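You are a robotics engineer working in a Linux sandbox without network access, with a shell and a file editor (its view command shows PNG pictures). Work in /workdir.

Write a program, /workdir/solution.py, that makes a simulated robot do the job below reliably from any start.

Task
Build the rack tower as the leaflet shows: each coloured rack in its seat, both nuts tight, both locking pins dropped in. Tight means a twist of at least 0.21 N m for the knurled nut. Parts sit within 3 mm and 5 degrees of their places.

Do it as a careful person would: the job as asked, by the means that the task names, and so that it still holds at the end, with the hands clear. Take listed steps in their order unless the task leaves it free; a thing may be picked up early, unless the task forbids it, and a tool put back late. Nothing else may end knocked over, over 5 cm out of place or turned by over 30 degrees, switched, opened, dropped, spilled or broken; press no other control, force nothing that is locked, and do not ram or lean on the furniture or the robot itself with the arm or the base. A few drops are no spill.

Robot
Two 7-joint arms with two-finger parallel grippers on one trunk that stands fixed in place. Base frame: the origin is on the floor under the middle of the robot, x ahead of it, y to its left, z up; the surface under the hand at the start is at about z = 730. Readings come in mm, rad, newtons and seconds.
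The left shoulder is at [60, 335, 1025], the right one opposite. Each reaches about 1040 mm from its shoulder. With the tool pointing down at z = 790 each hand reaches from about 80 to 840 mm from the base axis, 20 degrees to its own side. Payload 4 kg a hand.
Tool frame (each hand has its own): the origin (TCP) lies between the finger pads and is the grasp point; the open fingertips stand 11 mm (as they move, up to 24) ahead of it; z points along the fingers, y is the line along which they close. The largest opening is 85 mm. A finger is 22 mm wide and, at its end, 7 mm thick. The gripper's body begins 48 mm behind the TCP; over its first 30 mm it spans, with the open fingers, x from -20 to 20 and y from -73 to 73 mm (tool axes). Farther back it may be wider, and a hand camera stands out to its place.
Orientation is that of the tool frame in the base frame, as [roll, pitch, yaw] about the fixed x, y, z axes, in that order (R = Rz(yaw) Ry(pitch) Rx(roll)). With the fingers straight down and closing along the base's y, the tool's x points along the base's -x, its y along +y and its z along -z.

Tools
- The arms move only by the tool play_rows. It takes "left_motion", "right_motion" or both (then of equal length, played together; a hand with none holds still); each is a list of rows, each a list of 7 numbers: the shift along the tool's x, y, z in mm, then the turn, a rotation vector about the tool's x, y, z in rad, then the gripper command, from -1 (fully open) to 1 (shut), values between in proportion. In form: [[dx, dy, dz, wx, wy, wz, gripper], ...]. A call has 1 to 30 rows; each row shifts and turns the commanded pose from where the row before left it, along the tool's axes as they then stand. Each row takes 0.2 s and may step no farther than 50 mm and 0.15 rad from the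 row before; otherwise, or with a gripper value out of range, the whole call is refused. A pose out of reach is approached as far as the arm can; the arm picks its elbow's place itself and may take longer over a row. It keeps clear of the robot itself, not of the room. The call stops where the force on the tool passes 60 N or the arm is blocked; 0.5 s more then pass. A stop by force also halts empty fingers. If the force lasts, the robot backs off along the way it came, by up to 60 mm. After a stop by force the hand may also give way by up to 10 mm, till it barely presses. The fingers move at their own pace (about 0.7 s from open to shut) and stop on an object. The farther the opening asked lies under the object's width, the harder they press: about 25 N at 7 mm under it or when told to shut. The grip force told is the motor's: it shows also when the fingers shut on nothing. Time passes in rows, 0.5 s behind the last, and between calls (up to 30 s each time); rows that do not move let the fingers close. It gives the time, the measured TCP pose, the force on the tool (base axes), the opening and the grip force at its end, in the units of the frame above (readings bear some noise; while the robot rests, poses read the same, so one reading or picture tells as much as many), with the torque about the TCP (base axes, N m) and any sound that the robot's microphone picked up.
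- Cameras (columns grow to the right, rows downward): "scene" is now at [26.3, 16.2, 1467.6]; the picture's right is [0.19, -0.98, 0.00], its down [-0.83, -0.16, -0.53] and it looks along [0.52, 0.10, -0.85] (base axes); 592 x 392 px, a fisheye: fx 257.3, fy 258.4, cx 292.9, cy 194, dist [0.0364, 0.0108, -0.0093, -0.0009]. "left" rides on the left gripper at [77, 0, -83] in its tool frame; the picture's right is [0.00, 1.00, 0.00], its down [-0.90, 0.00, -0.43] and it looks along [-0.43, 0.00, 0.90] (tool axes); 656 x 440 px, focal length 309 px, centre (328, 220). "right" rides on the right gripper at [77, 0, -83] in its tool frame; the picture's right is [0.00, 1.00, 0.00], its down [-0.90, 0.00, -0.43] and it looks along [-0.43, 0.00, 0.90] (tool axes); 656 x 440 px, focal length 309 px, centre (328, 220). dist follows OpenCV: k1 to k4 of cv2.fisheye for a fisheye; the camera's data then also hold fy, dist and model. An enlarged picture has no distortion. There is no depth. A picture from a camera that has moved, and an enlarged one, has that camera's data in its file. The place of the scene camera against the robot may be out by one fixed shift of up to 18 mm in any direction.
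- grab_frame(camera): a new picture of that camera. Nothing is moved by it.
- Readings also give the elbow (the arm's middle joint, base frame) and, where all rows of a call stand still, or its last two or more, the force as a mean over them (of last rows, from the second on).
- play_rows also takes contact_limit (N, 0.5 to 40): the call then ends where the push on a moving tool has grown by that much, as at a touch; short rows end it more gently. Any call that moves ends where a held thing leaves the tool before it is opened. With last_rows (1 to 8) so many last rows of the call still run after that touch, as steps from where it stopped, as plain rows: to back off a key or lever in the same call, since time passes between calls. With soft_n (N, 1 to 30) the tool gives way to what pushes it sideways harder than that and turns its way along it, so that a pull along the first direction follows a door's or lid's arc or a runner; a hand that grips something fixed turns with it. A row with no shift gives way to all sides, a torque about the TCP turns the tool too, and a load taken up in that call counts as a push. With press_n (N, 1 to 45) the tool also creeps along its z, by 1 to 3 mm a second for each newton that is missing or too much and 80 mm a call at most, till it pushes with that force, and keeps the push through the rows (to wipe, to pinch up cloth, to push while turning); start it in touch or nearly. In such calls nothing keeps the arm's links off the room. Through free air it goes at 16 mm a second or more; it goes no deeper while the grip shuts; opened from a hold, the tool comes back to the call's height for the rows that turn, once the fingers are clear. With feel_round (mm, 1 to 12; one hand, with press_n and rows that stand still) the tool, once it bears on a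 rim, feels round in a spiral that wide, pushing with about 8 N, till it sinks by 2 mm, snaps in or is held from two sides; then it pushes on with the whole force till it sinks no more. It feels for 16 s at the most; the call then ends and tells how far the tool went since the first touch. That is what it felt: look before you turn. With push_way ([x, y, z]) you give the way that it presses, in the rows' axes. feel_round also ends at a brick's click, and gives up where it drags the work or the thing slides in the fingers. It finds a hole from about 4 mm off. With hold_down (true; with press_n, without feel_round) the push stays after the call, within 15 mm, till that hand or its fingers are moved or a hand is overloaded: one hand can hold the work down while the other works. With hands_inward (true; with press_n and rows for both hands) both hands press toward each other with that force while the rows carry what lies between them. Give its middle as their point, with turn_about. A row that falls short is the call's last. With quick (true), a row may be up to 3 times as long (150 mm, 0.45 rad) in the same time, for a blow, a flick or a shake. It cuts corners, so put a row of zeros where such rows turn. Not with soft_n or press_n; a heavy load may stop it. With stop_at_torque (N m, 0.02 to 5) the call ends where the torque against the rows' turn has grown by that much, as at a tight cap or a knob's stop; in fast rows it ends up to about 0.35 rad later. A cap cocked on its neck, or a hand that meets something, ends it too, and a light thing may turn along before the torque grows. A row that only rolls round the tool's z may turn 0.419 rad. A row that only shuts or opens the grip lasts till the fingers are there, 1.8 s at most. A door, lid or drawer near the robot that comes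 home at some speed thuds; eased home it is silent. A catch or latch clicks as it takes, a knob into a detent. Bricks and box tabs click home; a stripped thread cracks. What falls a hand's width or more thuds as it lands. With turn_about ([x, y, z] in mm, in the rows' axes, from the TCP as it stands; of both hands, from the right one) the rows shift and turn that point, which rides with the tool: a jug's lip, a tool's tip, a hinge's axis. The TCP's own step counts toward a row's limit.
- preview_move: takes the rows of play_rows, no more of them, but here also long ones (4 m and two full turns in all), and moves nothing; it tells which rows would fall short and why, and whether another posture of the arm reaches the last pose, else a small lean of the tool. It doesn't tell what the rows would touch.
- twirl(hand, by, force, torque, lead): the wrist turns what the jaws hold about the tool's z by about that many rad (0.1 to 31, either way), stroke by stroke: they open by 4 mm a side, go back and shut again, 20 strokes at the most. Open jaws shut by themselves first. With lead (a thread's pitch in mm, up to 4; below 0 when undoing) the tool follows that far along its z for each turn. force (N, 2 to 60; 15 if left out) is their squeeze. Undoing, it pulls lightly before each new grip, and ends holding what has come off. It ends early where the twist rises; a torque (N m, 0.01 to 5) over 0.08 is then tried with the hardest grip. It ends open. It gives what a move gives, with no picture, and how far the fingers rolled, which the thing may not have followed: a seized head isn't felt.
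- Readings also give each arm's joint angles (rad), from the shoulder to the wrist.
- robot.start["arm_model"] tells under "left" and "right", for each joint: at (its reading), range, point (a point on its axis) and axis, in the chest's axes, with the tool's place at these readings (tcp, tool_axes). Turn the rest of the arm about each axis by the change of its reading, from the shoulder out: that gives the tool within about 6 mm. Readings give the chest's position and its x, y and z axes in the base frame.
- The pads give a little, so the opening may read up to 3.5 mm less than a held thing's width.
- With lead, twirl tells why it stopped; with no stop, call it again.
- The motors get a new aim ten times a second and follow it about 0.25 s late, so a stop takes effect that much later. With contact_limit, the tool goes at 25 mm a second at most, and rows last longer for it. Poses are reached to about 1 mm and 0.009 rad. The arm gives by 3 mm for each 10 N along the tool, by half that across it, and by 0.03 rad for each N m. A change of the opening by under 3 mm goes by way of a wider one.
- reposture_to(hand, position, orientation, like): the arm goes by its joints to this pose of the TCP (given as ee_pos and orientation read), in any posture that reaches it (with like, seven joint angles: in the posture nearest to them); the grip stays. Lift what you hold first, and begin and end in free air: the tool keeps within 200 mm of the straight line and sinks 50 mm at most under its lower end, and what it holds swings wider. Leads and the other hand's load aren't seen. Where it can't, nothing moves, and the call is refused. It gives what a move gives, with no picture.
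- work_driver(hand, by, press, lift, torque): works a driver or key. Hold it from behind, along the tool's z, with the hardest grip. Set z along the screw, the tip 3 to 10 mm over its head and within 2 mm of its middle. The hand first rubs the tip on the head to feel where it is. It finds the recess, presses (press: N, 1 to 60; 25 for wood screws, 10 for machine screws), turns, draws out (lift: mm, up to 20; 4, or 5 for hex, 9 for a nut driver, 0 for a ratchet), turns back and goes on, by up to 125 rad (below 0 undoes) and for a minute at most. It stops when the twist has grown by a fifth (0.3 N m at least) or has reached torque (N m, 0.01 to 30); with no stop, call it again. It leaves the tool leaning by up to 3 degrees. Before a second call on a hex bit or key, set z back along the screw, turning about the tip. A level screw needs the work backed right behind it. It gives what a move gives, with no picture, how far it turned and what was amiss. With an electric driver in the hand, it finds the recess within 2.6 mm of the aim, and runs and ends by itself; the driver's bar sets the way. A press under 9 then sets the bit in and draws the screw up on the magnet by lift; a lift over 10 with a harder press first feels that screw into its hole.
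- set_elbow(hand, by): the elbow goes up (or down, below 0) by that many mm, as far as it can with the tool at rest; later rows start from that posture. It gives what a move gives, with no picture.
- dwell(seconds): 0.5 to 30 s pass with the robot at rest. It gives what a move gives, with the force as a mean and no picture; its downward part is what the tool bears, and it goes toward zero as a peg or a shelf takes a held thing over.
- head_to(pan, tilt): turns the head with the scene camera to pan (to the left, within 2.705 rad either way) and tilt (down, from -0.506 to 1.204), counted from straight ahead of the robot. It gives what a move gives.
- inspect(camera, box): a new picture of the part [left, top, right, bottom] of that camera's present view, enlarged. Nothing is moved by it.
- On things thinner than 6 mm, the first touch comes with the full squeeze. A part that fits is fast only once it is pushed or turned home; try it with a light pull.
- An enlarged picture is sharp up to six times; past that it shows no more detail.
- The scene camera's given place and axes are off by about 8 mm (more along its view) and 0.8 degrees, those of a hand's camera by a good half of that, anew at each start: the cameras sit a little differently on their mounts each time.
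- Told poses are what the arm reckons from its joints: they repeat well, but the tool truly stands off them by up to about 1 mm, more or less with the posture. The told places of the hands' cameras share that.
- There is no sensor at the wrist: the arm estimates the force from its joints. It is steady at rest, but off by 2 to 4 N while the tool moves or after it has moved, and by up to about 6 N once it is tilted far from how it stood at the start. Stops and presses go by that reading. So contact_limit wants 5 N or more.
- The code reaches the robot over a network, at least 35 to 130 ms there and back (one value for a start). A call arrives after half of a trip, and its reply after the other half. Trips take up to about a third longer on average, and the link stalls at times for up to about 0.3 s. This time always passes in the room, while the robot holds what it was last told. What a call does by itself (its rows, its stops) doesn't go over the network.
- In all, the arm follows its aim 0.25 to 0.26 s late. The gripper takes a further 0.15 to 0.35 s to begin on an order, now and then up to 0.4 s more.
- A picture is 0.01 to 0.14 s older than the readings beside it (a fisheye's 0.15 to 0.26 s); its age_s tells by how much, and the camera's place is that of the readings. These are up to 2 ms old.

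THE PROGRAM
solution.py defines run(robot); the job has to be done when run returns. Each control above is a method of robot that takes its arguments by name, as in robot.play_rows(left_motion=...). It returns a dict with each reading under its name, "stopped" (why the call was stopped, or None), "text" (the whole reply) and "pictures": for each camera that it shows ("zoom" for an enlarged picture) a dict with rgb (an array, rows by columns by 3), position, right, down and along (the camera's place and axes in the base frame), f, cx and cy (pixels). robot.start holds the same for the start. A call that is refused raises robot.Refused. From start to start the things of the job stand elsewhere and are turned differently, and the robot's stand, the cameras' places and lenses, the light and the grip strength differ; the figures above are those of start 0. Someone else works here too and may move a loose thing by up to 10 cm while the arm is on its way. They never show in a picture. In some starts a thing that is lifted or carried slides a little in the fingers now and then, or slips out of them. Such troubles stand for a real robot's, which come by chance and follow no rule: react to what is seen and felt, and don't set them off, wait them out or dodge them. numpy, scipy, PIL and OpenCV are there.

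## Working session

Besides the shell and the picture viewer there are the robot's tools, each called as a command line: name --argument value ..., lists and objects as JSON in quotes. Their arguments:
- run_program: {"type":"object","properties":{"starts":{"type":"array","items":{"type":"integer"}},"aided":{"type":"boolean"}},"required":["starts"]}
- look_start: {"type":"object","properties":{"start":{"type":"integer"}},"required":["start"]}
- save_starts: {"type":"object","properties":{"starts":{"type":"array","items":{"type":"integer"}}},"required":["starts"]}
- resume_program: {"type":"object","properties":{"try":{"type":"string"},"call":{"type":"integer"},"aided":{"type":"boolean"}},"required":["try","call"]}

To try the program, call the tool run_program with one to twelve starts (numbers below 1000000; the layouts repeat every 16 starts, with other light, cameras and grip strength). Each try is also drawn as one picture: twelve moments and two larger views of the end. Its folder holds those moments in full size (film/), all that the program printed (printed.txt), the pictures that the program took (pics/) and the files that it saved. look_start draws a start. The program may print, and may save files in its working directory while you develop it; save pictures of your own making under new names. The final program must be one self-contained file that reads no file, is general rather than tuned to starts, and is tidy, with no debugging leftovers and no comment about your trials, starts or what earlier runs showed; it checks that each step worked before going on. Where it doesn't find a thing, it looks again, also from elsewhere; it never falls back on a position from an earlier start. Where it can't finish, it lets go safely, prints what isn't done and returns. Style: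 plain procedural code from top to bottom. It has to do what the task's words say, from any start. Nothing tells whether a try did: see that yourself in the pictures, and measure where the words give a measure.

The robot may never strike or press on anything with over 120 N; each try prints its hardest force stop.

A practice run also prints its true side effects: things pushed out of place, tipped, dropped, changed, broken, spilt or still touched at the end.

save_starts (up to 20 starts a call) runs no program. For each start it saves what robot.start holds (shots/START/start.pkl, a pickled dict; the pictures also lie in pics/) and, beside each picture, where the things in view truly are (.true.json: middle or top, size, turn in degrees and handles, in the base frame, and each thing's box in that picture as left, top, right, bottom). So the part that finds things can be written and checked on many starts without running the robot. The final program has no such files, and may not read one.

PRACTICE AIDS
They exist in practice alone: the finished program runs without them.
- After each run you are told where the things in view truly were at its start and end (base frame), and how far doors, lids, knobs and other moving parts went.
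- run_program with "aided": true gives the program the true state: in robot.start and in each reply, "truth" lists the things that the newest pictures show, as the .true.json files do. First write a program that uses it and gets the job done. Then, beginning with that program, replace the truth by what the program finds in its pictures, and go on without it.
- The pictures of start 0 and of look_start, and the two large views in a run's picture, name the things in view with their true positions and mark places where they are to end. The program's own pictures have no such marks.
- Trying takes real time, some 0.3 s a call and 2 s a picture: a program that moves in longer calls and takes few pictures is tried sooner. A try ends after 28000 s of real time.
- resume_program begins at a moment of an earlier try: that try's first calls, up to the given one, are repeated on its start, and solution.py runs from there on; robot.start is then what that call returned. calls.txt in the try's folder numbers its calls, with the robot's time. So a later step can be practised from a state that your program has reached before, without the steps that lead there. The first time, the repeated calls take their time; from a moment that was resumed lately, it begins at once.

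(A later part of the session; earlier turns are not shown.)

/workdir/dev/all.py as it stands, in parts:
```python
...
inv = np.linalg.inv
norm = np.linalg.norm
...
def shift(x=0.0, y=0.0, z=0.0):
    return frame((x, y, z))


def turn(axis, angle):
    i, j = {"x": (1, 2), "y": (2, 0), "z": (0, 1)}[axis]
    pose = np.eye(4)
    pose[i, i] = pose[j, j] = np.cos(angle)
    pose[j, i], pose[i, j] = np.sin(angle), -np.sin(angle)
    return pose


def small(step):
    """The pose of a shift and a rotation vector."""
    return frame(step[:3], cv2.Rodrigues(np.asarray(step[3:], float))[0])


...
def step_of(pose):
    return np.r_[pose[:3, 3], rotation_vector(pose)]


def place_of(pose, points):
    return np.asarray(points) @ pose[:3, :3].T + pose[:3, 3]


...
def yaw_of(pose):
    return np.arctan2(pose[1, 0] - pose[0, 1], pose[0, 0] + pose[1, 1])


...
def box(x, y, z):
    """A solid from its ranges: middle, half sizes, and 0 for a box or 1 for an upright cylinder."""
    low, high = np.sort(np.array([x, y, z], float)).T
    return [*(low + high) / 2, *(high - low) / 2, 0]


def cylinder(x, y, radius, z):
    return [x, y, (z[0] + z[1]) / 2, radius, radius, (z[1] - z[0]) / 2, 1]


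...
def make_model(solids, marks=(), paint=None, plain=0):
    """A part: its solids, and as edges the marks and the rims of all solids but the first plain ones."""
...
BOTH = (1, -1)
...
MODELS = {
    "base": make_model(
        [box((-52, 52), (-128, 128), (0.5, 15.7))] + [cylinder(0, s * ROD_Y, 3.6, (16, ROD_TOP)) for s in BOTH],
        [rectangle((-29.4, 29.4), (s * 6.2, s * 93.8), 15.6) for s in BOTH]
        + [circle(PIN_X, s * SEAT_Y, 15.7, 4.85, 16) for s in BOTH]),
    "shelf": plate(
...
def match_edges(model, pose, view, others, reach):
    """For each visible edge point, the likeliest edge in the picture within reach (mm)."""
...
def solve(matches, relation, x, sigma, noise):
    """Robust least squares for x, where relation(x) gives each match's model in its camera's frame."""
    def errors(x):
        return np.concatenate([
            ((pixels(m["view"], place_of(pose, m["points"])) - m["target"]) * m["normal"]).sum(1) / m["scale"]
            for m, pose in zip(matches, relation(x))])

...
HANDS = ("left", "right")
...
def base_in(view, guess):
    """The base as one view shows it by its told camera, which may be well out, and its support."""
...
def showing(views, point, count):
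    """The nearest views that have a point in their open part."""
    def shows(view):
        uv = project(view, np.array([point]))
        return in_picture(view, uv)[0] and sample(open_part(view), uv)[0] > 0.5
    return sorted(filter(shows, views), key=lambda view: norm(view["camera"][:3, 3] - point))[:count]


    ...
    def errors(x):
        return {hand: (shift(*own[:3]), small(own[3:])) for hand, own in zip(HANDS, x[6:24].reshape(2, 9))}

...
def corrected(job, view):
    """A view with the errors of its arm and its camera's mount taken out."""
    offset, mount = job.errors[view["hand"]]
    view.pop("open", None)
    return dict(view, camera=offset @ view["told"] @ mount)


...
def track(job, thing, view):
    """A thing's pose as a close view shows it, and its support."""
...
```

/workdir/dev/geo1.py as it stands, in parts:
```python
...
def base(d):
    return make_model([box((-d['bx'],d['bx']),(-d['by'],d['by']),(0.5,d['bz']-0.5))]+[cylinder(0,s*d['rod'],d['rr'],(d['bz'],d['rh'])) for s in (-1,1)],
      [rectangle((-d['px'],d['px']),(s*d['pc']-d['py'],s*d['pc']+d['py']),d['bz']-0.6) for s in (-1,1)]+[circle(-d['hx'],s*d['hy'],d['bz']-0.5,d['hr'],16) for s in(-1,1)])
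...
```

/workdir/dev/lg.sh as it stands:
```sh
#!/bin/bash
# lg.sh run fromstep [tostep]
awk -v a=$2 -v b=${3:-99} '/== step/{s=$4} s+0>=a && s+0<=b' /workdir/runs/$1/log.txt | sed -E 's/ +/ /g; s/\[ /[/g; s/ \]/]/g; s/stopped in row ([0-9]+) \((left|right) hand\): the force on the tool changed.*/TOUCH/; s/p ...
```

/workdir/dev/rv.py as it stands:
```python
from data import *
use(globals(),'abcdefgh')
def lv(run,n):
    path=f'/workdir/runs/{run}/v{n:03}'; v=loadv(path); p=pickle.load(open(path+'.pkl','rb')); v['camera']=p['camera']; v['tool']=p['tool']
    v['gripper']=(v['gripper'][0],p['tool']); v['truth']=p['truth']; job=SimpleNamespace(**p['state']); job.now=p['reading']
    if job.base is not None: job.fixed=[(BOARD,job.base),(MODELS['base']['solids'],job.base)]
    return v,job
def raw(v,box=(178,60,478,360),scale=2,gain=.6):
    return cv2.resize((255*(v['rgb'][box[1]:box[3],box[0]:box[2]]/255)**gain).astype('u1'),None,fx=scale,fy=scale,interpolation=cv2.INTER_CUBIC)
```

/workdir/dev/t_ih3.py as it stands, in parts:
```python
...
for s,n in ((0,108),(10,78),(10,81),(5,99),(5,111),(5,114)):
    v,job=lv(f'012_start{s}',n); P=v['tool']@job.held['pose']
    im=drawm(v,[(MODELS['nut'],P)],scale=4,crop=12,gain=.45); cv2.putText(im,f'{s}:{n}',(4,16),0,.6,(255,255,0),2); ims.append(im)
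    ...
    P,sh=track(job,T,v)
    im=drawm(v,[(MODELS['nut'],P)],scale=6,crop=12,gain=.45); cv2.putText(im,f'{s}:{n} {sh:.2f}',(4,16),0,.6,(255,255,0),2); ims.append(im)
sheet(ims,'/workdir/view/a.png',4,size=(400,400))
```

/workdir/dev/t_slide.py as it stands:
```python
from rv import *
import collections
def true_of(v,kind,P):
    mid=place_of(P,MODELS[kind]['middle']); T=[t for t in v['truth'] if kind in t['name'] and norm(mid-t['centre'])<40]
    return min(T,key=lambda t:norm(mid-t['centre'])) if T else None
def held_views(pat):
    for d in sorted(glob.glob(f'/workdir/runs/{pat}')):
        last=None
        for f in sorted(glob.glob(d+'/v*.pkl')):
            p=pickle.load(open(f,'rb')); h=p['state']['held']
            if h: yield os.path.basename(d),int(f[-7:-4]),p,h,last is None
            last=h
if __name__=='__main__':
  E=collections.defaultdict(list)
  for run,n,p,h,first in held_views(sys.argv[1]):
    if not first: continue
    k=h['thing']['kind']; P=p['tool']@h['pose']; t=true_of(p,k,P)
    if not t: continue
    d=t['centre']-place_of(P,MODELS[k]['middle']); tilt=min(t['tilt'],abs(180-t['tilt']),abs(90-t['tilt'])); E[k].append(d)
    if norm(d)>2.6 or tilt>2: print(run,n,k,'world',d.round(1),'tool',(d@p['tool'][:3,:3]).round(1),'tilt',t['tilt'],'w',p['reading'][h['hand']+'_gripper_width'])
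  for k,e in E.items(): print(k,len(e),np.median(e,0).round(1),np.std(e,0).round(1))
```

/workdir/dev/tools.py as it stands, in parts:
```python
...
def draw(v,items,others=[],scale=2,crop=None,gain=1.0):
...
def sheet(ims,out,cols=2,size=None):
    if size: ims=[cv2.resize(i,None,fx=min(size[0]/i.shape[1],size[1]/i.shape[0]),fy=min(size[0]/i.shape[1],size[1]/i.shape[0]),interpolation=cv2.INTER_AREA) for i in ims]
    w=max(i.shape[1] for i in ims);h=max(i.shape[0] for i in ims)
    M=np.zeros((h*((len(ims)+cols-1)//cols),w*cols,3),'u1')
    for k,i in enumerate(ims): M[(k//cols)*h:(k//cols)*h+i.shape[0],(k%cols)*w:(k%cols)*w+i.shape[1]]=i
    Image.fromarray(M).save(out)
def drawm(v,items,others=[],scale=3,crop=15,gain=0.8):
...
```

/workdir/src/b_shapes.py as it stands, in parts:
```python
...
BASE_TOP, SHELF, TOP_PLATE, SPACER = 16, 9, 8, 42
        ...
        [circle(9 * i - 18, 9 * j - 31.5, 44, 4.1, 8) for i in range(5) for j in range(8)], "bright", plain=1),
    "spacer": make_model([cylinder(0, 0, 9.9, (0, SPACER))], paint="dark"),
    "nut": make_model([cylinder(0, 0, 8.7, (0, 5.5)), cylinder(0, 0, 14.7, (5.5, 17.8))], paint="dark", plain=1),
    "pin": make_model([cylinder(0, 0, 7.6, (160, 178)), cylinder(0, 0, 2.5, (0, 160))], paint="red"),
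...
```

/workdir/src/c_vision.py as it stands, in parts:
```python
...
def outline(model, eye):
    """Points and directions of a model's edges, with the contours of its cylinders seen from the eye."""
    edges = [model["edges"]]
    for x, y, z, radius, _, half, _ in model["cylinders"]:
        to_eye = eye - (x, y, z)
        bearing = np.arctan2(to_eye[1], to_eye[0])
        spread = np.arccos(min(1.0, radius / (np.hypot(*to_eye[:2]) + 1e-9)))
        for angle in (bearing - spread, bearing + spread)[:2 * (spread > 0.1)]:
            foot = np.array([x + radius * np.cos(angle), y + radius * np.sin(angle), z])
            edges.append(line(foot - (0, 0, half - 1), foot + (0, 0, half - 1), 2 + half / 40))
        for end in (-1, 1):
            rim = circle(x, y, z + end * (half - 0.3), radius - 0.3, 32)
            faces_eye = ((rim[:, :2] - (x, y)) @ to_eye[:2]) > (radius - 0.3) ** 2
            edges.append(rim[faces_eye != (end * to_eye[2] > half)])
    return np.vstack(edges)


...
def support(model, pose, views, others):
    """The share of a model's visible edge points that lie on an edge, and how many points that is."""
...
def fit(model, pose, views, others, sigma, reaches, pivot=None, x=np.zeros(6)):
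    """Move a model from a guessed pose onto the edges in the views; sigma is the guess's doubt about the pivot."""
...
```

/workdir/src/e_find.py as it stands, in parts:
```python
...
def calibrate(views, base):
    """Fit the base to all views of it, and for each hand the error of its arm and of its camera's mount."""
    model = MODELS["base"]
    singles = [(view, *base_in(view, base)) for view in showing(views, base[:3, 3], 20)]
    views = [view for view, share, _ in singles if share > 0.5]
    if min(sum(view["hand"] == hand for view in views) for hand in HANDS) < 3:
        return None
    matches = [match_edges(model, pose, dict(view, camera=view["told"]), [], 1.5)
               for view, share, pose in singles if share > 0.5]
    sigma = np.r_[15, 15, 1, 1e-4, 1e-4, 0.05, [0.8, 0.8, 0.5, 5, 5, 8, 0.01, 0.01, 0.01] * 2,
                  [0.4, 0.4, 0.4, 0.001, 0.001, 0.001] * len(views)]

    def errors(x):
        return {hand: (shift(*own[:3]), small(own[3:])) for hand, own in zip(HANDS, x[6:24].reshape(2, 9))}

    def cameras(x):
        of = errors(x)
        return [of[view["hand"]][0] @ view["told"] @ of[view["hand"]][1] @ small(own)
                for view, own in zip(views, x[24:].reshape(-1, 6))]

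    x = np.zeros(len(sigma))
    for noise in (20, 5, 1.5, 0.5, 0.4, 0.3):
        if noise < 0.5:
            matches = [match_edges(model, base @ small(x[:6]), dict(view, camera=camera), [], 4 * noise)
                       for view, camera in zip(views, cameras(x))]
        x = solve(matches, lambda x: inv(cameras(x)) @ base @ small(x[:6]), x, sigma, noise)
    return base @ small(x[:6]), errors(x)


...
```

View /workdir/view/a.png

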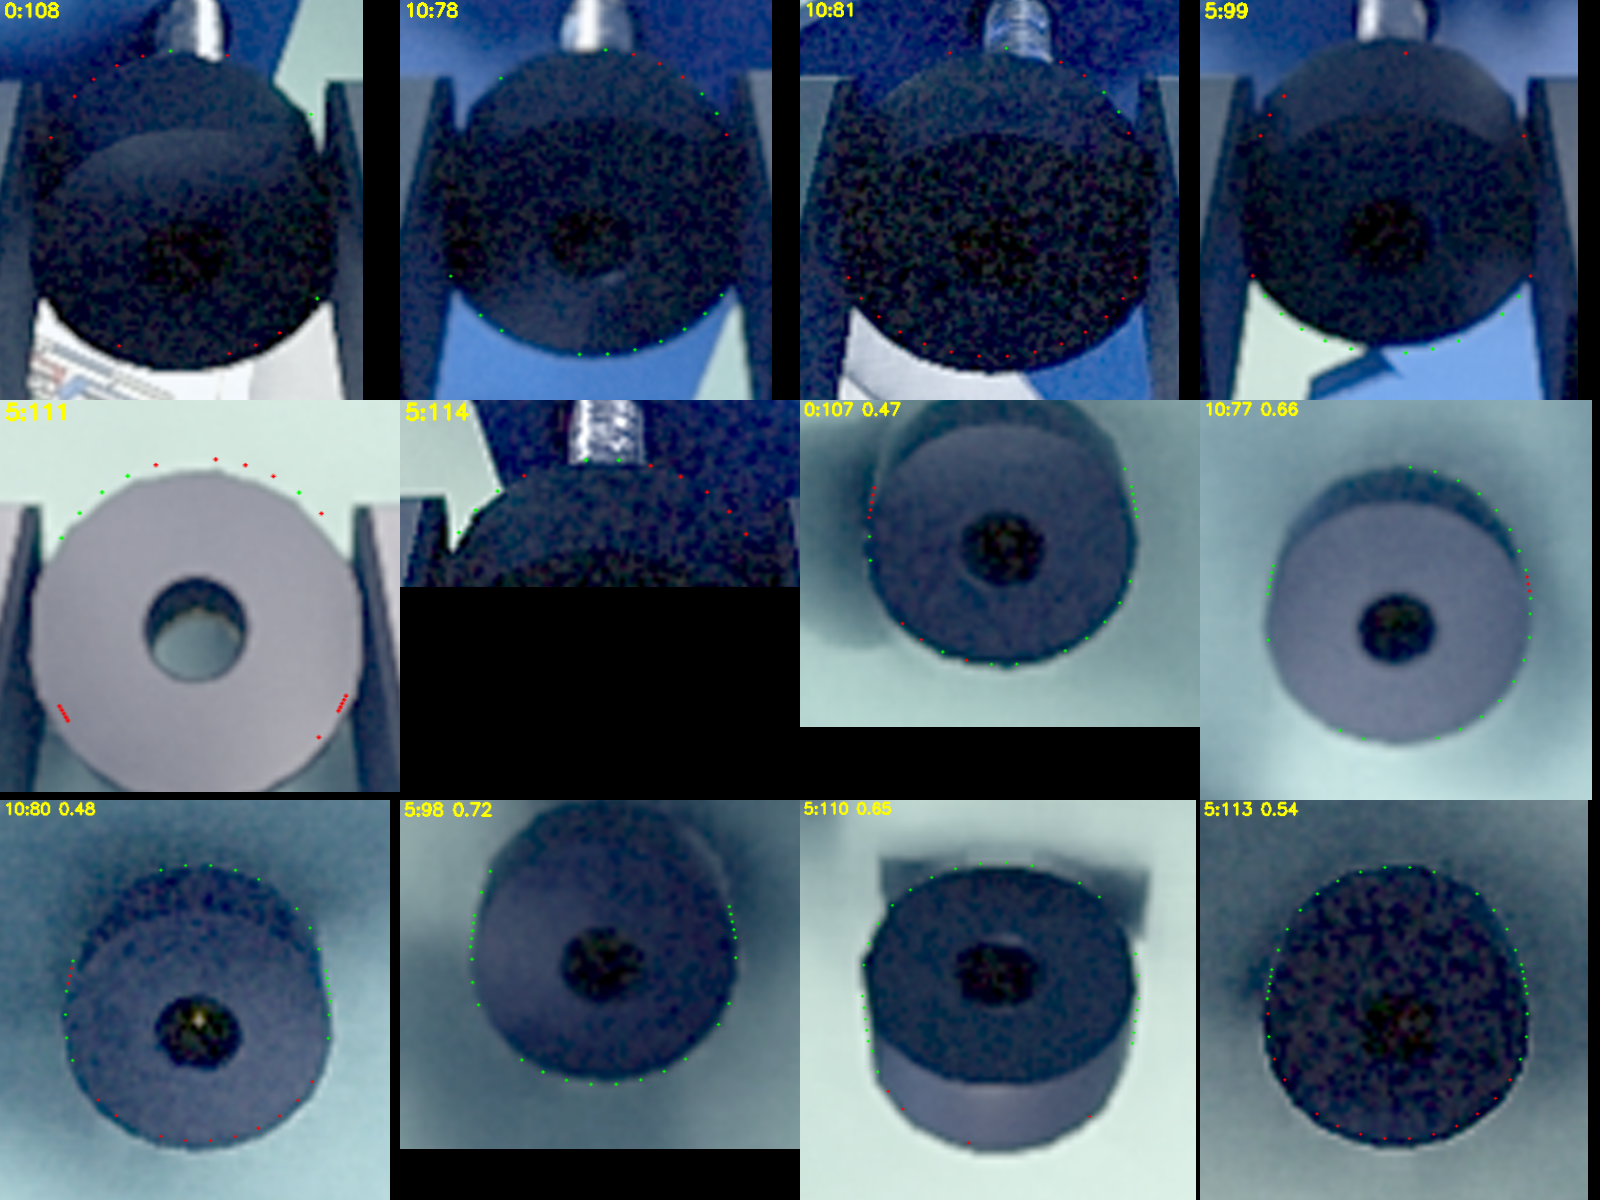

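```bash
cd /workdir/dev; sed -i 's/rim = circle(x, y, z + end \* (half - 0.3), radius - 0.3, 32)/rim = circle(x, y, z + end * (half - 0.2), radius - 0.2, 32)/; s/> (radius - 0.3) \*\* 2/> (radius - 0.2) ** 2/' ../src/c_vision.py
cat > t_ih4.py <<'E'
from t_slide import *
ims=[]
for s,n in ((0,107),(10,77),(10,80),(5,98),(5,110),(5,113)):
    v,job=lv(f'012_start{s}',n); T=min([t for t in job.things if t['kind']=='nut'],key=lambda t:norm(t['pose'][:3,3]-v['tool'][:3,3]))
    P,sh=track(job,T,v); out=[]
    for dz in (-3,0,2,4,6):
        Q=fit(MODELS['nut'],shift(z=dz)@P,[v],[],(4,4,.01,1e-4,1e-4,1e-4),(4,3,2,1.5,1)); out.append((round(support(MODELS['nut'],Q,[v],[])[0],2)))
    Q=fit(MODELS['nut'],P,[v],[],(4,4,4,1e-4,1e-4,1e-4),(4,3,2,1.5,1,1))
    print(s,n,P[:3,3].round(1),(P[:3,3]-job.base[:3,3]).round(),round(sh,2),out,(Q[:3,3]-P[:3,3]).round(1),[ (t['centre'],t['size']) for t in v['truth'] if 'nut' in t['name']])
    im=drawm(v,[(MODELS['nut'],Q)],scale=6,crop=22,gain=.45); cv2.putText(im,f'{s}:{n} {sh:.2f}',(4,16),0,.6,(255,255,0),2); ims.append(im)
sheet(ims,'/workdir/view/a.png',3,size=(450,450))
E
python3 t_ih4.py
```

```text
0 107 [400.  172.5 738. ] [-170.   92.    0.] 0.65 [np.float64(0.51), np.float64(0.65), np.float64(0.69), np.float64(0.67), np.float64(0.65)] [-1.6 -0.7  3.2] []
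10 77 [676.7 198.4 737.6] [ 57. 168.   0.] 0.75 [np.float64(0.5), np.float64(0.75), np.float64(0.77), np.float64(0.77), np.float64(0.75)] [-0.1  1.   2.4] []
10 80 [ 477.4 -274.3  737.6] [-143. -304.    0.] 0.62 [np.float64(0.42), np.float64(0.62), np.float64(0.65), np.float64(0.74), np.float64(0.71)] [-1.7 -1.8  4.2] []
5 98 [ 557.2 -182.5  737.5] [ -63. -263.    0.] 0.67 [np.float64(0.63), np.float64(0.69), np.float64(0.71), np.float64(0.67), np.float64(0.61)] [0.8 1.3 2.5] []
5 110 [458.9  17.2 752. ] [-162.  -63.   15.] 0.73 [np.float64(0.52), np.float64(0.73), np.float64(0.79), np.float64(0.65), np.float64(0.48)] [0.  2.1 1.8] []
5 113 [460.4  29.8 737.5] [-160.  -51.    0.] 0.6 [np.float64(0.49), np.float64(0.6), np.float64(0.63), np.float64(0.77), np.float64(0.75)] [-3.   0.5  5.1] [([459.0, 29.0, 747.0], [30.0, 30.0, 18.0]), ([620.0, 192.0, 915.0], [30.0, 30.0, 18.0])]
```

View /workdir/view/a.png

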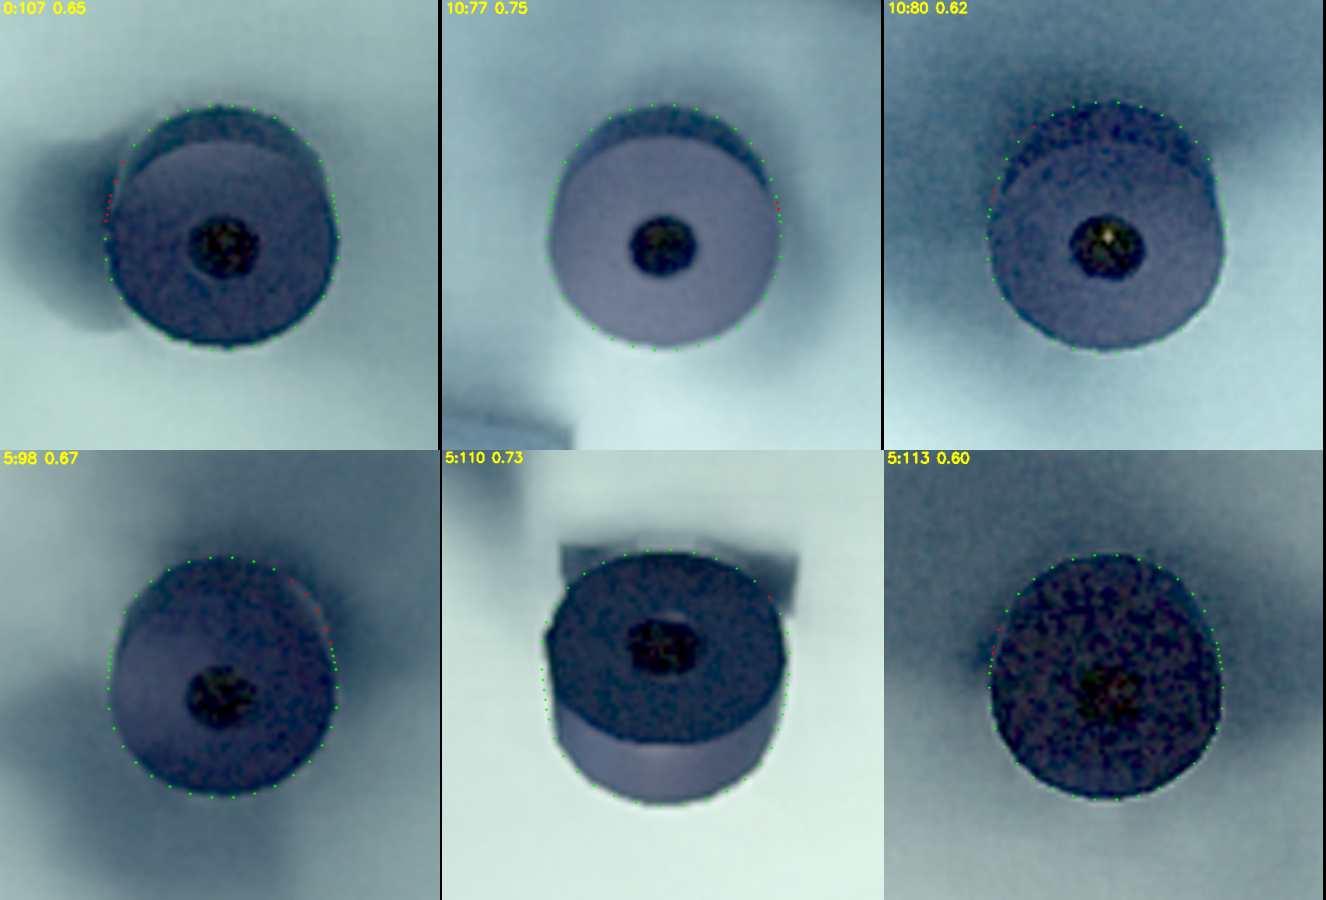

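```bash
cd /workdir/dev; cat > t_dim.py <<'E'
from t_slide import *
V=[]
for s,n in ((0,107),(10,77),(10,80),(5,98),(5,110),(5,113)):
    v,job=lv(f'012_start{s}',n); T=min([t for t in job.things if t['kind']=='nut'],key=lambda t:norm(t['pose'][:3,3]-v['tool'][:3,3]))
    V.append((v,track(job,T,v)[0]))
def res(M,V):
    r=[]
    for v,P in V:
        Q=fit(M,P,[v],[],(4,4,.01,1e-4,1e-4,1e-4),(3,2,1.5,1)); m=match_edges(M,Q,v,[],1.5)
        r.append((np.minimum(np.abs(m['offset']/m['scale']),1)*m['weight']).sum()/m['weight'].sum())
    return np.mean(r)
for r in (14.7,15,15.2,15.4):
    print(r,[round(res(make_model([cylinder(0,0,8.7,(0,z0)),cylinder(0,0,r,(z0,18.1))],paint='dark',plain=1),V),3) for z0 in (2,3,4,5,6)])
# spacers at pick
V=[]
for d in ('012_start0','012_start5','012_start10','012_start11','012_start9'):
    L=open(f'/workdir/runs/{d}/log.txt').read().split('\n')
    for i,l in enumerate(L):
        if 'track spacer' in l and 'take spacer' in L[i-1]:
            n=int(l.split()[1][1:]); v,job=lv(d,n); T=min([t for t in job.things if t['kind']=='spacer' and t['state']=='loose'],key=lambda t:norm(t['pose'][:3,3]-v['tool'][:3,3]))
            if abs(T['pose'][2,2])>.99: V.append((v,track(job,T,v)[0]))
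print(len(V))
for r in (9.7,9.9,10.1,10.3):
    print(r,[round(res(make_model([cylinder(0,0,r,(0,h))],paint='dark'),[(v,P if P[2,2]>0 else P@shift(z=42)@turn('x',np.pi)) for v,P in V]),3) for h in (41.5,42,42.5,43)])
E
python3 t_dim.py | sed 's/np.float64//g'
```

```text
14.7 [(0.237), (0.201), (0.196), (0.244), (0.306)]
15 [(0.357), (0.292), (0.235), (0.202), (0.211)]
15.2 [(0.417), (0.424), (0.361), (0.299), (0.276)]
15.4 [(0.483), (0.471), (0.454), (0.418), (0.375)]
32
9.7 [(0.388), (0.383), (0.376), (0.367)]
9.9 [(0.328), (0.313), (0.298), (0.284)]
10.1 [(0.251), (0.239), (0.228), (0.223)]
10.3 [(0.217), (0.22), (0.227), (0.241)]
```

```bash
cd /workdir; head -3 runs/012_start3/log.txt; W=150 dev/lg.sh 012_start3 1 3 | head -50; for s in 0 1 3 5 9 10 11 14; do grep -m1 base runs/012_start$s/log.txt; done
```

```text
60   travel right True [ 324.  -80. 1033.] [ 0.7 -0.1  1.1 -0.1 -0.1 -0. ] [ 0.22  0.03 -0.85  1.97  0.47  0.99 -1.3 ]
101 STOCK 20 views 57s {}
101 base [520.99 130.36 736.1 ] [array([-0.24,  0.19,  0.03]), array([ 0.24, -0.19,  0.45])]
101 == step 1 call 84 ('spacer', 'spacer', (0, 112, 16))
101 take spacer [270 357 730] right cost 1.3 lean [0 -55 0] seat
136 v21 track spacer [270 357 730] [0.5 -1.9 0 0 0 0] sup 0.66 true[-1 0 0] tilt 0
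136 #89 c12 F [0.2 0.9 0.4] w 42.5 
142 took True w 19.9
149 v22 in_hand [-0.4 -0.2 0.6 0 -1.5 0] sup 0.69 0.3s true[-2 1 3] tilt 0
149 seat [0.23 -1.31 0]
152 v23 in_hand [0 -0.1 0 0 0 0] sup 0.58 0.3s true[-3 1 2] tilt 2
152 seat [0.35 -1.3 0]
154 #101 c10 F [0.4 0.4 2.7] w 19.9 
162 left -0.4 off [1.3 -0.8 -0.4 0.1 -0.5 -0.1]
165 v24 track spacer [521 242 752] [1.5 -2 0 0 0 0] sup 0.71 true[-3 2 2] tilt 0
165 == step 2 call 105 ('spacer', 'spacer', (0, -112, 16))
165 take spacer [353 237 736] right cost 1.5 lean [0 -55 0] seat
176 v25 track spacer [353 237 736] [-2.1 -3.2 0 0 0 0] sup 0.60 true[1 2 2] tilt 0
176 #110 c12 F [0.6 1.7 -1.1] w 42.0 
182 took True w 19.2
186 v26 in_hand [1.1 -0.2 1.3 0 -1.7 0.1] sup 0.64 0.4s true[0 1 2] tilt 0
186 seat [-0.9 -1 0]
188 #118 c10 F [-0.5 0.5 0.2] w 19.2 TOUCH
190 left 148.8 off [-0.2 -0.1 148.8 0.5 -0.2 0.2]
193 v27 in_hand [0.1 -0.1 0.5 0 -1 0] sup 0.66 0.3s true[0 1 3] tilt 1
193 seat [-0.51 -1.05 0]
194 #124 c10 F [-0.3 1.3 -0.6] w 19.2 TOUCH
196 left 148.3 off [0.3 0 148.3 0 -0.5 0.1]
199 v28 in_hand [-0.2 -0.1 0.4 0 -1.4 0] sup 0.68 0.3s true[0 1 3] tilt 1
199 seat [-1.05 -1.05 0]
200 #130 c10 F [1.8 -0.2 1.1] w 19.2 
208 left -1.3 off [0.2 -0.5 -1.3 0.2 0 0]
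212 v29 track spacer [521 18 752] [-1.5 -1.4 0 -0.1 0 0] sup 0.76 true[1 2 2] tilt 0
212 == step 3 call 134 ('rack', 'blue rack', (0, 50, 10))
212 take blue rack [325 -34 736] right cost 0.0 lean [-9 9 90] seat
217 v30 track blue rack [325 -34 736] [-3 -1.2 0 0 0 -0.2] sup 0.66 true[2 1 2] tilt 0
217 #139 c12 F [0.7 -0.2 -0.4] w 75.6 
224 took True w 53.3
231 v31 in_hand [-0.1 -0.1 -2.5 -0.1 0.1 0] sup 0.79 0.8s true[-1 0 1] tilt 0
231 seat [0.03 -0.08 0]
237 v32 in_hand [0 0 0 0 0 0] sup 0.82 0.0s true[0 0 0] tilt 0
238 #151 c10 F [1.6 0.3 0.8] w 53.3 TOUCH
240 left 2.0 off [0.6 -0.6 2 -0.1 -0.2 -0.1]
244 v33 track blue rack [336 30 736] [0.4 1.5 -0.5 0 0 -0.3] sup 0.75 true[0 -3 2] tilt 0
244 take blue rack [336 32 736] right cost 0.1 lean [-9 9 90] seat
251 v34 track blue rack [336 32 736] [-1.3 -4.1 0 0 0 0.2] sup 0.74 true[1 1 2] tilt 0
251 #160 c12 F [0.3 -0.6 0] w 75.1 
258 took True w 52.8
268 v35 in_hand [0.4 -0.1 -2.3 0 -0.4 0] sup 0.82 0.8s true[0 -1 0] tilt 1
268 seat [-0.02 0.08 0]
275 v36 in_hand [0.1 0 0.1 0 0 0] sup 0.80 0.0s true[0 -1 0] tilt 1
276 #174 c10 F [-0.5 -1.9 6.6] w 52.8 
278 left 1.7 off [-0.4 -0.4 1.7 0.3 0.2 0.1]
110 base [569.72  80.73 737.96] [array([-0.46,  0.46,  0.15]), array([ 0.47, -0.47, -0.15])]
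104 base [520.    80.2  737.69] [array([-0.27,  0.61,  0.04]), array([ 0.28, -0.61,  0.04])]
101 base [520.99 130.36 736.1 ] [array([-0.24,  0.19,  0.03]), array([ 0.24, -0.19,  0.45])]
106 base [620.58  80.41 737.49] [array([0.52, 0.32, 0.04]), array([-0.55, -0.32,  0.08])]
107 base [669.97 129.53 737.15] [array([ 0.27, -0.05,  0.22]), array([-0.28,  0.06, -0.  ])]
106 base [620.1   30.07 737.58] [array([0.01, 0.17, 0.04]), array([ 0.01, -0.16,  0.07])]
108 base [619.47  30.3  737.07] [array([ 0.14, -0.  ,  0.18]), array([-0.14,  0.03,  0.05])]
104 base [620.06 179.73 737.13] [array([0.57, 0.3 , 0.16]), array([-0.58, -0.28,  0.06])]
```

```bash
cd /workdir/dev; cat > t_z.py <<'E'
from t_slide import *
for s in (0,1,3,5,9,10,11,14):
    E=collections.defaultdict(list)
    for run,n,p,h,first in held_views(f'012_start{s}'):
        if not first: continue
        k=h['thing']['kind']; P=p['tool']@h['pose']; t=true_of(p,k,P)
        if t: E[h['hand']].append(np.round((t['centre']-place_of(P,MODELS[k]['middle']))[2],1))
    job=lv(f'012_start{s}',25)[1]
    print(s,{h:[float(x) for x in e] for h,e in E.items()}); print('   ',job.base[:3,3],[(step_of(e[0])[:3],step_of(e[1])[:3]) for e in job.errors.values()])
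E
python3 t_z.py | sed 's/array//g'
```

```text
0 {'right': [-0.4, -0.6, -0.0, 0.0, -0.9, -0.0, 0.2, 0.2, 0.2, 0.0], 'left': [-1.2, 0.5, -6.3, 0.1, 0.9, -0.2]}
    [569.723  80.732 737.965] [(([-0.462,  0.458,  0.155]), ([ 0.117,  0.886, -3.759])), (([ 0.471, -0.465, -0.146]), ([0.375, 4.333, 6.659]))]
1 {'right': [0.1, -0.1, 0.5, 0.5, 0.5, 0.6], 'left': [0.5, 1.3, 0.3]}
    [520.004  80.195 737.69 ] [(([-0.268,  0.609,  0.037]), ([-1.245,  1.256,  5.785])), (([ 0.278, -0.613,  0.04 ]), ([ 2.754, -2.178, 14.184]))]
3 {'right': [2.0, 2.6, 3.5, 2.2, 2.2, 1.1, 0.6, 2.9, 2.7, -1.8, 4.5, -0.8], 'left': [1.9, 0.6, 2.4, 0.5]}
    [520.991 130.356 736.097] [(([-0.239,  0.191,  0.03 ]), ([ 3.948,  3.938, -5.026])), (([ 0.239, -0.187,  0.446]), ([ -5.245,  -0.105, -14.731]))]
5 {'right': [0.6, 1.1, -2.4, 1.4, 0.6, 0.4, 1.6, 0.4, 0.9, 0.4, 1.8, -0.5, 0.8], 'left': [1.1, 1.7, 0.1, 0.4, 0.5, 1.1, 2.1]}
    [620.582  80.41  737.494] [(([0.522, 0.319, 0.043]), ([  1.361,  -3.511, -10.863])), (([-0.545, -0.32 ,  0.084]), ([ 1.582, -0.855, -5.023]))]
9 {'left': [0.6, 1.1, 1.5, 1.1, 1.1, 1.8, -0.1, 2.1, 1.1, 0.2, 1.7], 'right': [0.9, 1.2]}
    [669.967 129.528 737.149] [(([ 0.267, -0.05 ,  0.217]), ([ 3.168, -5.504,  0.375])), (([-0.281,  0.063, -0.004]), ([  2.744,   0.934, -12.246]))]
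10 {'right': [0.9, 0.7, 1.7, 0.9, 0.6, 1.0, 0.8, 0.0, 1.3, -1.7, -0.6], 'left': [-0.0, 1.5, 0.4, 1.1, 0.4, -1.3, 0.9]}
    [620.104  30.068 737.581] [(([0.014, 0.17 , 0.036]), ([ 2.24 ,  2.786, -2.231])), (([ 0.006, -0.156,  0.069]), ([ 3.561, -1.366,  4.453]))]
11 {'left': [2.4, 0.8, 2.1, 0.6, 1.9], 'right': [-0.1, 1.0, 0.8, 0.9, 1.8]}
    [619.473  30.296 737.073] [(([ 0.14 , -0.004,  0.184]), ([5.38 , 5.155, 2.7  ])), (([-0.143,  0.027,  0.047]), ([ 2.439,  0.766, -3.352]))]
14 {'right': [-0.4], 'left': [1.2, -6.6]}
    [620.064 179.731 737.129] [(([0.565, 0.295, 0.158]), ([ 5.1  , -4.106,  2.712])), (([-0.582, -0.277,  0.06 ]), ([ 1.43 , -2.334,  0.343]))]
```

```bash
cd /workdir/dev; python3 - <<'E'
import re
p='/workdir/src/b_shapes.py'; s=open(p).read()
s=s.replace("cylinder(0, 0, 9.9, (0, SPACER))","cylinder(0, 0, 10.2, (0, SPACER))").replace("cylinder(0, 0, 8.7, (0, 5.5)), cylinder(0, 0, 14.7, (5.5, 17.8))","cylinder(0, 0, 8.7, (0, 5)), cylinder(0, 0, 15, (5, 18))")
open(p,'w').write(s)
E
cat > t_cal.py <<'E'
from t_slide import *
import re
def picks(run):
    L=open(f'/workdir/runs/{run}/log.txt').read().split('\n')
    for i,l in enumerate(L):
        m=re.search(r' v(\d+) track (.*?) \[ *([-\d.]+) +([-\d.]+) +([-\d.]+)',l)
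        if m: yield int(m[1]),m[2],np.array([float(m[k]) for k in (3,4,5)])
def recal(run):
    V=[lv(run,n)[0] for n in range(1,21)]
    for v in V: v['camera']=v['told']
    job=lv(run,22)[1]
    return job,calibrate(V,shift(*job.base[:2,3],738)@turn('z',yaw_of(job.base)))
def evaluate(run,old,errors):
    E=collections.defaultdict(list)
    for n,name,at in picks(run):
        v,job=lv(run,n); T=min(job.things,key=lambda t:norm(t['pose'][:3,3]-at))
        if T['state']!='loose' or T['kind'] in('pin','shelf','top plate'): continue
        dz=errors[2]-job.base[2,3]; job.fixed=[(a,shift(z=dz)@b) for a,b in job.fixed]
        job.errors=errors[1]; h=v['hand']; tool=errors[1][h][0]@inv(old.errors[h][0])@v['tool']; v=corrected(job,v); v['tool']=tool
        P,sh=track(job,T,v); t=true_of(v,T['kind'],P)
        if t and sh>.5: E[h].append(np.r_[((t['centre']-place_of(P,MODELS[T['kind']]['middle']))*(1,1,0))@tool[:3,:3]][:2])
    return {h:(len(e),np.mean(e,0).round(2),np.sqrt(np.mean(np.square(e),0)).round(2)) for h,e in E.items()}
if __name__=='__main__':
  for s in sys.argv[1:]:
    run=f'012_start{s}'; job,(B,err)=recal(run)
    print(s,B[:3,3],[(step_of(e[0])[:3].round(1),step_of(e[1])[:3].round(1)) for e in err.values()])
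    print('   old',evaluate(run,job,(job.base,job.errors,job.base[2,3]))); print('   new',evaluate(run,job,(B,err,B[2,3])),flush=True)
E
sed -i 's/sigma = np.r_\[15, 15, 1, 1e-4/sigma = np.r_[15, 15, 0.02, 1e-4/' ../src/e_find.py; cat par.sh; time ./par.sh t_cal.py 0 1 3 5 9 10 11 14 | sed 's/array//g'
```

```text
#!/bin/bash
# par.sh script args... : splits args in two halves
cd /workdir; s=$1; shift; a=("$@"); n=$(( (${#a[@]}+1)/2 ))
export OMP_NUM_THREADS=1 OPENBLAS_NUM_THREADS=1
python3 $s "${a[@]:0:$n}" > /tmp/a.txt 2>&1 &
python3 $s "${a[@]:$n}" > /tmp/b.txt 2>&1; wait; cat /tmp/a.txt /tmp/b.txt
python3.13: can't open file '/workdir/t_cal.py': [Errno 2] No such file or directory
python3.13: can't open file '/workdir/t_cal.py': [Errno 2] No such file or directory
real	0m0.014s
user	0m0.026s
sys	0m0.000s
```

```bash
cd /workdir; time dev/par.sh dev/t_cal.py 0 1 3 5 9 10 11 14 | sed 's/array//g'
```

```text
0 [569.697  80.749 738.   ] [(([-0.4,  0.4,  0.2]), ([ 0.2,  0.8, -3.7])), (([ 0.4, -0.4, -0.2]), ([0.3, 4.2, 6.7]))]
   old {'right': (15, ([-0.13,  0.23]), ([0.49, 0.78])), 'left': (3, ([-0.03,  0.29]), ([0.92, 0.51]))}
   new {'right': (15, ([-0.18,  0.28]), ([0.51, 0.81])), 'left': (3, ([-0.06,  0.25]), ([0.91, 0.48]))}
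1 [519.96   80.194 738.   ] [(([-0.3,  0.6,  0.1]), ([-1.3,  1.3,  5.6])), (([ 0.3, -0.6,  0.1]), ([ 2.8, -2.2, 14. ]))]
   old {'right': (6, ([0.64, 0.38]), ([0.69, 0.6 ])), 'left': (2, ([ 0.  , -0.45]), ([0.12, 0.48]))}
   new {'right': (6, ([0.5 , 0.35]), ([0.54, 0.58])), 'left': (2, ([-0.05, -0.44]), ([0.25, 0.47]))}
3 [520.872 130.339 737.998] [(([-0.2,  0.1,  0.4]), ([ 4. ,  4.3, -6.4])), (([ 0.2, -0.1,  0.8]), ([ -5.1,  -0.1, -16. ]))]
   old {'right': (14, ([1.16, 0.26]), ([1.59, 0.85])), 'left': (3, ([-1.07,  0.57]), ([1.11, 0.7 ]))}
   new {'right': (15, ([0.62, 0.2 ]), ([1.02, 0.8 ])), 'left': (3, ([-0.69,  0.52]), ([0.81, 0.65]))}
5 [620.543  80.433 738.   ] [(([0.5, 0.3, 0.1]), ([  1.2,  -3.5, -11.2])), (([-0.5, -0.3,  0.1]), ([ 1.6, -0.6, -5.4]))]
   old {'right': (15, ([ 0.42, -0.73]), ([0.68, 0.81])), 'left': (5, ([-0.8 ,  0.45]), ([1.41, 0.59]))}
   new {'right': (15, ([ 0.42, -0.73]), ([0.64, 0.81])), 'left': (5, ([-0.74,  0.51]), ([1.35, 0.65]))}
9 [669.915 129.54  737.999] [(([ 0.3, -0. ,  0.4]), ([ 3.2, -5.5, -0.1])), (([-0.3,  0. ,  0.1]), ([  2.7,   1. , -12.9]))]
   old {'left': (8, ([-0.04, -0.17]), ([0.42, 0.38])), 'right': (3, ([ 1.2 , -0.34]), ([1.33, 0.38]))}
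   new {'left': (8, ([-0.04, -0.17]), ([0.54, 0.36])), 'right': (3, ([ 1.02, -0.32]), ([1.1 , 0.36]))}
10 [620.077  30.094 738.   ] [(([0. , 0.1, 0.1]), ([ 2.2,  2.8, -2.5])), (([-0. , -0.1,  0.1]), ([ 3. , -1.4,  4.2]))]
   old {'right': (12, ([ 0.47, -0.17]), ([0.6 , 0.29])), 'left': (4, ([-0.21,  0.06]), ([0.28, 0.22]))}
   new {'right': (12, ([0.3 , 0.06]), ([0.4 , 0.26])), 'left': (4, ([-0.24,  0.07]), ([0.26, 0.22]))}
11 [619.422  30.266 737.999] [(([ 0.1, -0. ,  0.3]), ([5.2, 5. , 2.2])), (([-0.1,  0. ,  0.2]), ([ 2.5,  1. , -4. ]))]
   old {'left': (5, ([0.27, 0.18]), ([0.37, 0.26])), 'right': (4, ([ 0.36, -0.16]), ([0.55, 0.56]))}
   new {'left': (5, ([0.1 , 0.22]), ([0.4, 0.3])), 'right': (4, ([ 0.33, -0.17]), ([0.55, 0.54]))}
14 [619.992 179.719 737.999] [(([0.5, 0.2, 0.3]), ([ 5.1, -4.1,  2.1])), (([-0.5, -0.2,  0.1]), ([ 1.3, -2.3, -0.2]))]
   old {'right': (1, ([0.27, 0.05]), ([0.27, 0.05])), 'left': (4, ([0.26, 0.27]), ([0.29, 0.54]))}
   new {'right': (1, ([0.38, 0.12]), ([0.38, 0.12])), 'left': (4, ([-0.06,  0.24]), ([0.25, 0.51]))}
real	0m37.896s
user	1m9.301s
sys	0m1.559s
```

```bash
cd /workdir/dev; cat > t_cal2.py <<'E'
from t_cal import *
def calibrate2(views, base, fs):
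    model = MODELS["base"]
    singles = [(view, *base_in(view, base)) for view in showing(views, base[:3, 3], 20)]
    views = [view for view, share, _ in singles if share > 0.5]
    matches = [match_edges(model, pose, dict(view, camera=view["told"]), [], 1.5) for view, share, pose in singles if share > 0.5]
    sigma = np.r_[15, 15, fs[1], 1e-4, 1e-4, 0.05, [0.8, 0.8, 0.5, 5, 5, 8, 0.01, 0.01, 0.01, fs[0]] * 2, [0.4, 0.4, 0.4, 0.001, 0.001, 0.001] * len(views)]
    def errors(x): return {hand: (shift(*own[:3]), small(own[3:9])@np.diag([1,1,1+own[9],1])) for hand, own in zip(HANDS, x[6:26].reshape(2, 10))}
    def cameras(x):
        of = errors(x)
        return [of[view["hand"]][0] @ view["told"] @ small(own) @ of[view["hand"]][1] for view, own in zip(views, x[26:].reshape(-1, 6))]
    x = np.zeros(len(sigma))
    for noise in (20, 5, 1.5, 0.5, 0.4, 0.3):
        if noise < 0.5: matches = [match_edges(model, base @ small(x[:6]), dict(view, camera=camera), [], 4 * noise) for view, camera in zip(views, cameras(x))]
        x = solve(matches, lambda x: inv(cameras(x)) @ base @ small(x[:6]), x, sigma, noise)
    return x,len(views)
for s in sys.argv[1:]:
    run=f'012_start{s}'; V=[lv(run,n)[0] for n in range(1,21)]
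    for v in V: v['camera']=v['told']
    job=lv(run,22)[1]
    x,n=calibrate2(V,shift(*job.base[:2,3],738)@turn('z',yaw_of(job.base)),(0.02,0.02))
    print(s,n,[round(v['f'],1) for v in (V[0],V[-1])],'mount',x[9:12].round(1),x[19:22].round(1),'f%',(100*x[[15,25]]).round(2),'armz',x[[8,18]].round(1))
E
cd ..; dev/par.sh dev/t_cal2.py 0 1 3 5 9 10 11 14
```

```text
0 15 [308.6, 308.6] mount [ 0.3  0.3 -1.1] [0.3 4.1 7.7] f% [-0.73 -0.31] armz [ 0.1 -0.2]
1 14 [308.6, 308.6] mount [-1.2  1.   8. ] [ 2.9 -2.5 16.4] f% [-0.74 -0.75] armz [-0.1 -0.1]
3 15 [308.6, 308.6] mount [ 3.9  3.9 -3.1] [ -5.2  -0.2 -12.3] f% [-0.96 -1.05] armz [0.2 0.7]
5 15 [308.6, 308.6] mount [ 1.3 -3.6 -9.1] [ 1.8 -1.1 -0.4] f% [-0.6  -1.36] armz [0. 0.]
9 13 [308.6, 308.6] mount [ 3.4 -5.6  2.4] [ 2.8  1.1 -8.7] f% [-0.76 -1.12] armz [0.3 0. ]
10 14 [308.6, 308.6] mount [ 2.2  2.7 -1.7] [ 3.  -1.6  5.9] f% [-0.22 -0.51] armz [0.1 0. ]
11 15 [308.6, 308.6] mount [5.1 4.7 4.4] [ 2.4  1.  -2.4] f% [-0.68 -0.45] armz [0.2 0.2]
14 14 [308.6, 308.6] mount [ 5.1 -4.2  3.8] [ 1.  -2.   3.1] f% [-0.49 -0.95] armz [0.2 0.1]
```

```bash
cd /workdir/dev; cat > t_fing.py <<'E'
from t_cal import *
ims=[]
F=make_model([box((-11,11),(s*42.6,s*49.6),(-27,11)) for s in BOTH])
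for s,n in ((0,2),(3,13),(1,13)):
    run=f'012_start{s}'; v,job=lv(run,n); job=lv(run,22)[1]; v=corrected(job,v); v['gripper']=(v['gripper'][0][:1],v['tool'])
    tool=job.errors[v['hand']][0]@v['tool']
    im=draw(v,[(F,tool)],scale=4,gain=.6); ims.append(np.hstack([im[200*4:400*4,110*4:240*4],im[200*4:400*4,416*4:546*4]])); print(v['hand'],v['reading'][v['hand']+'_gripper_width'])
sheet(ims,'/workdir/view/a.png',2,size=(800,620))
E
python3 t_fing.py
```

```text
left 85.3
right 85.2
right 85.2
```

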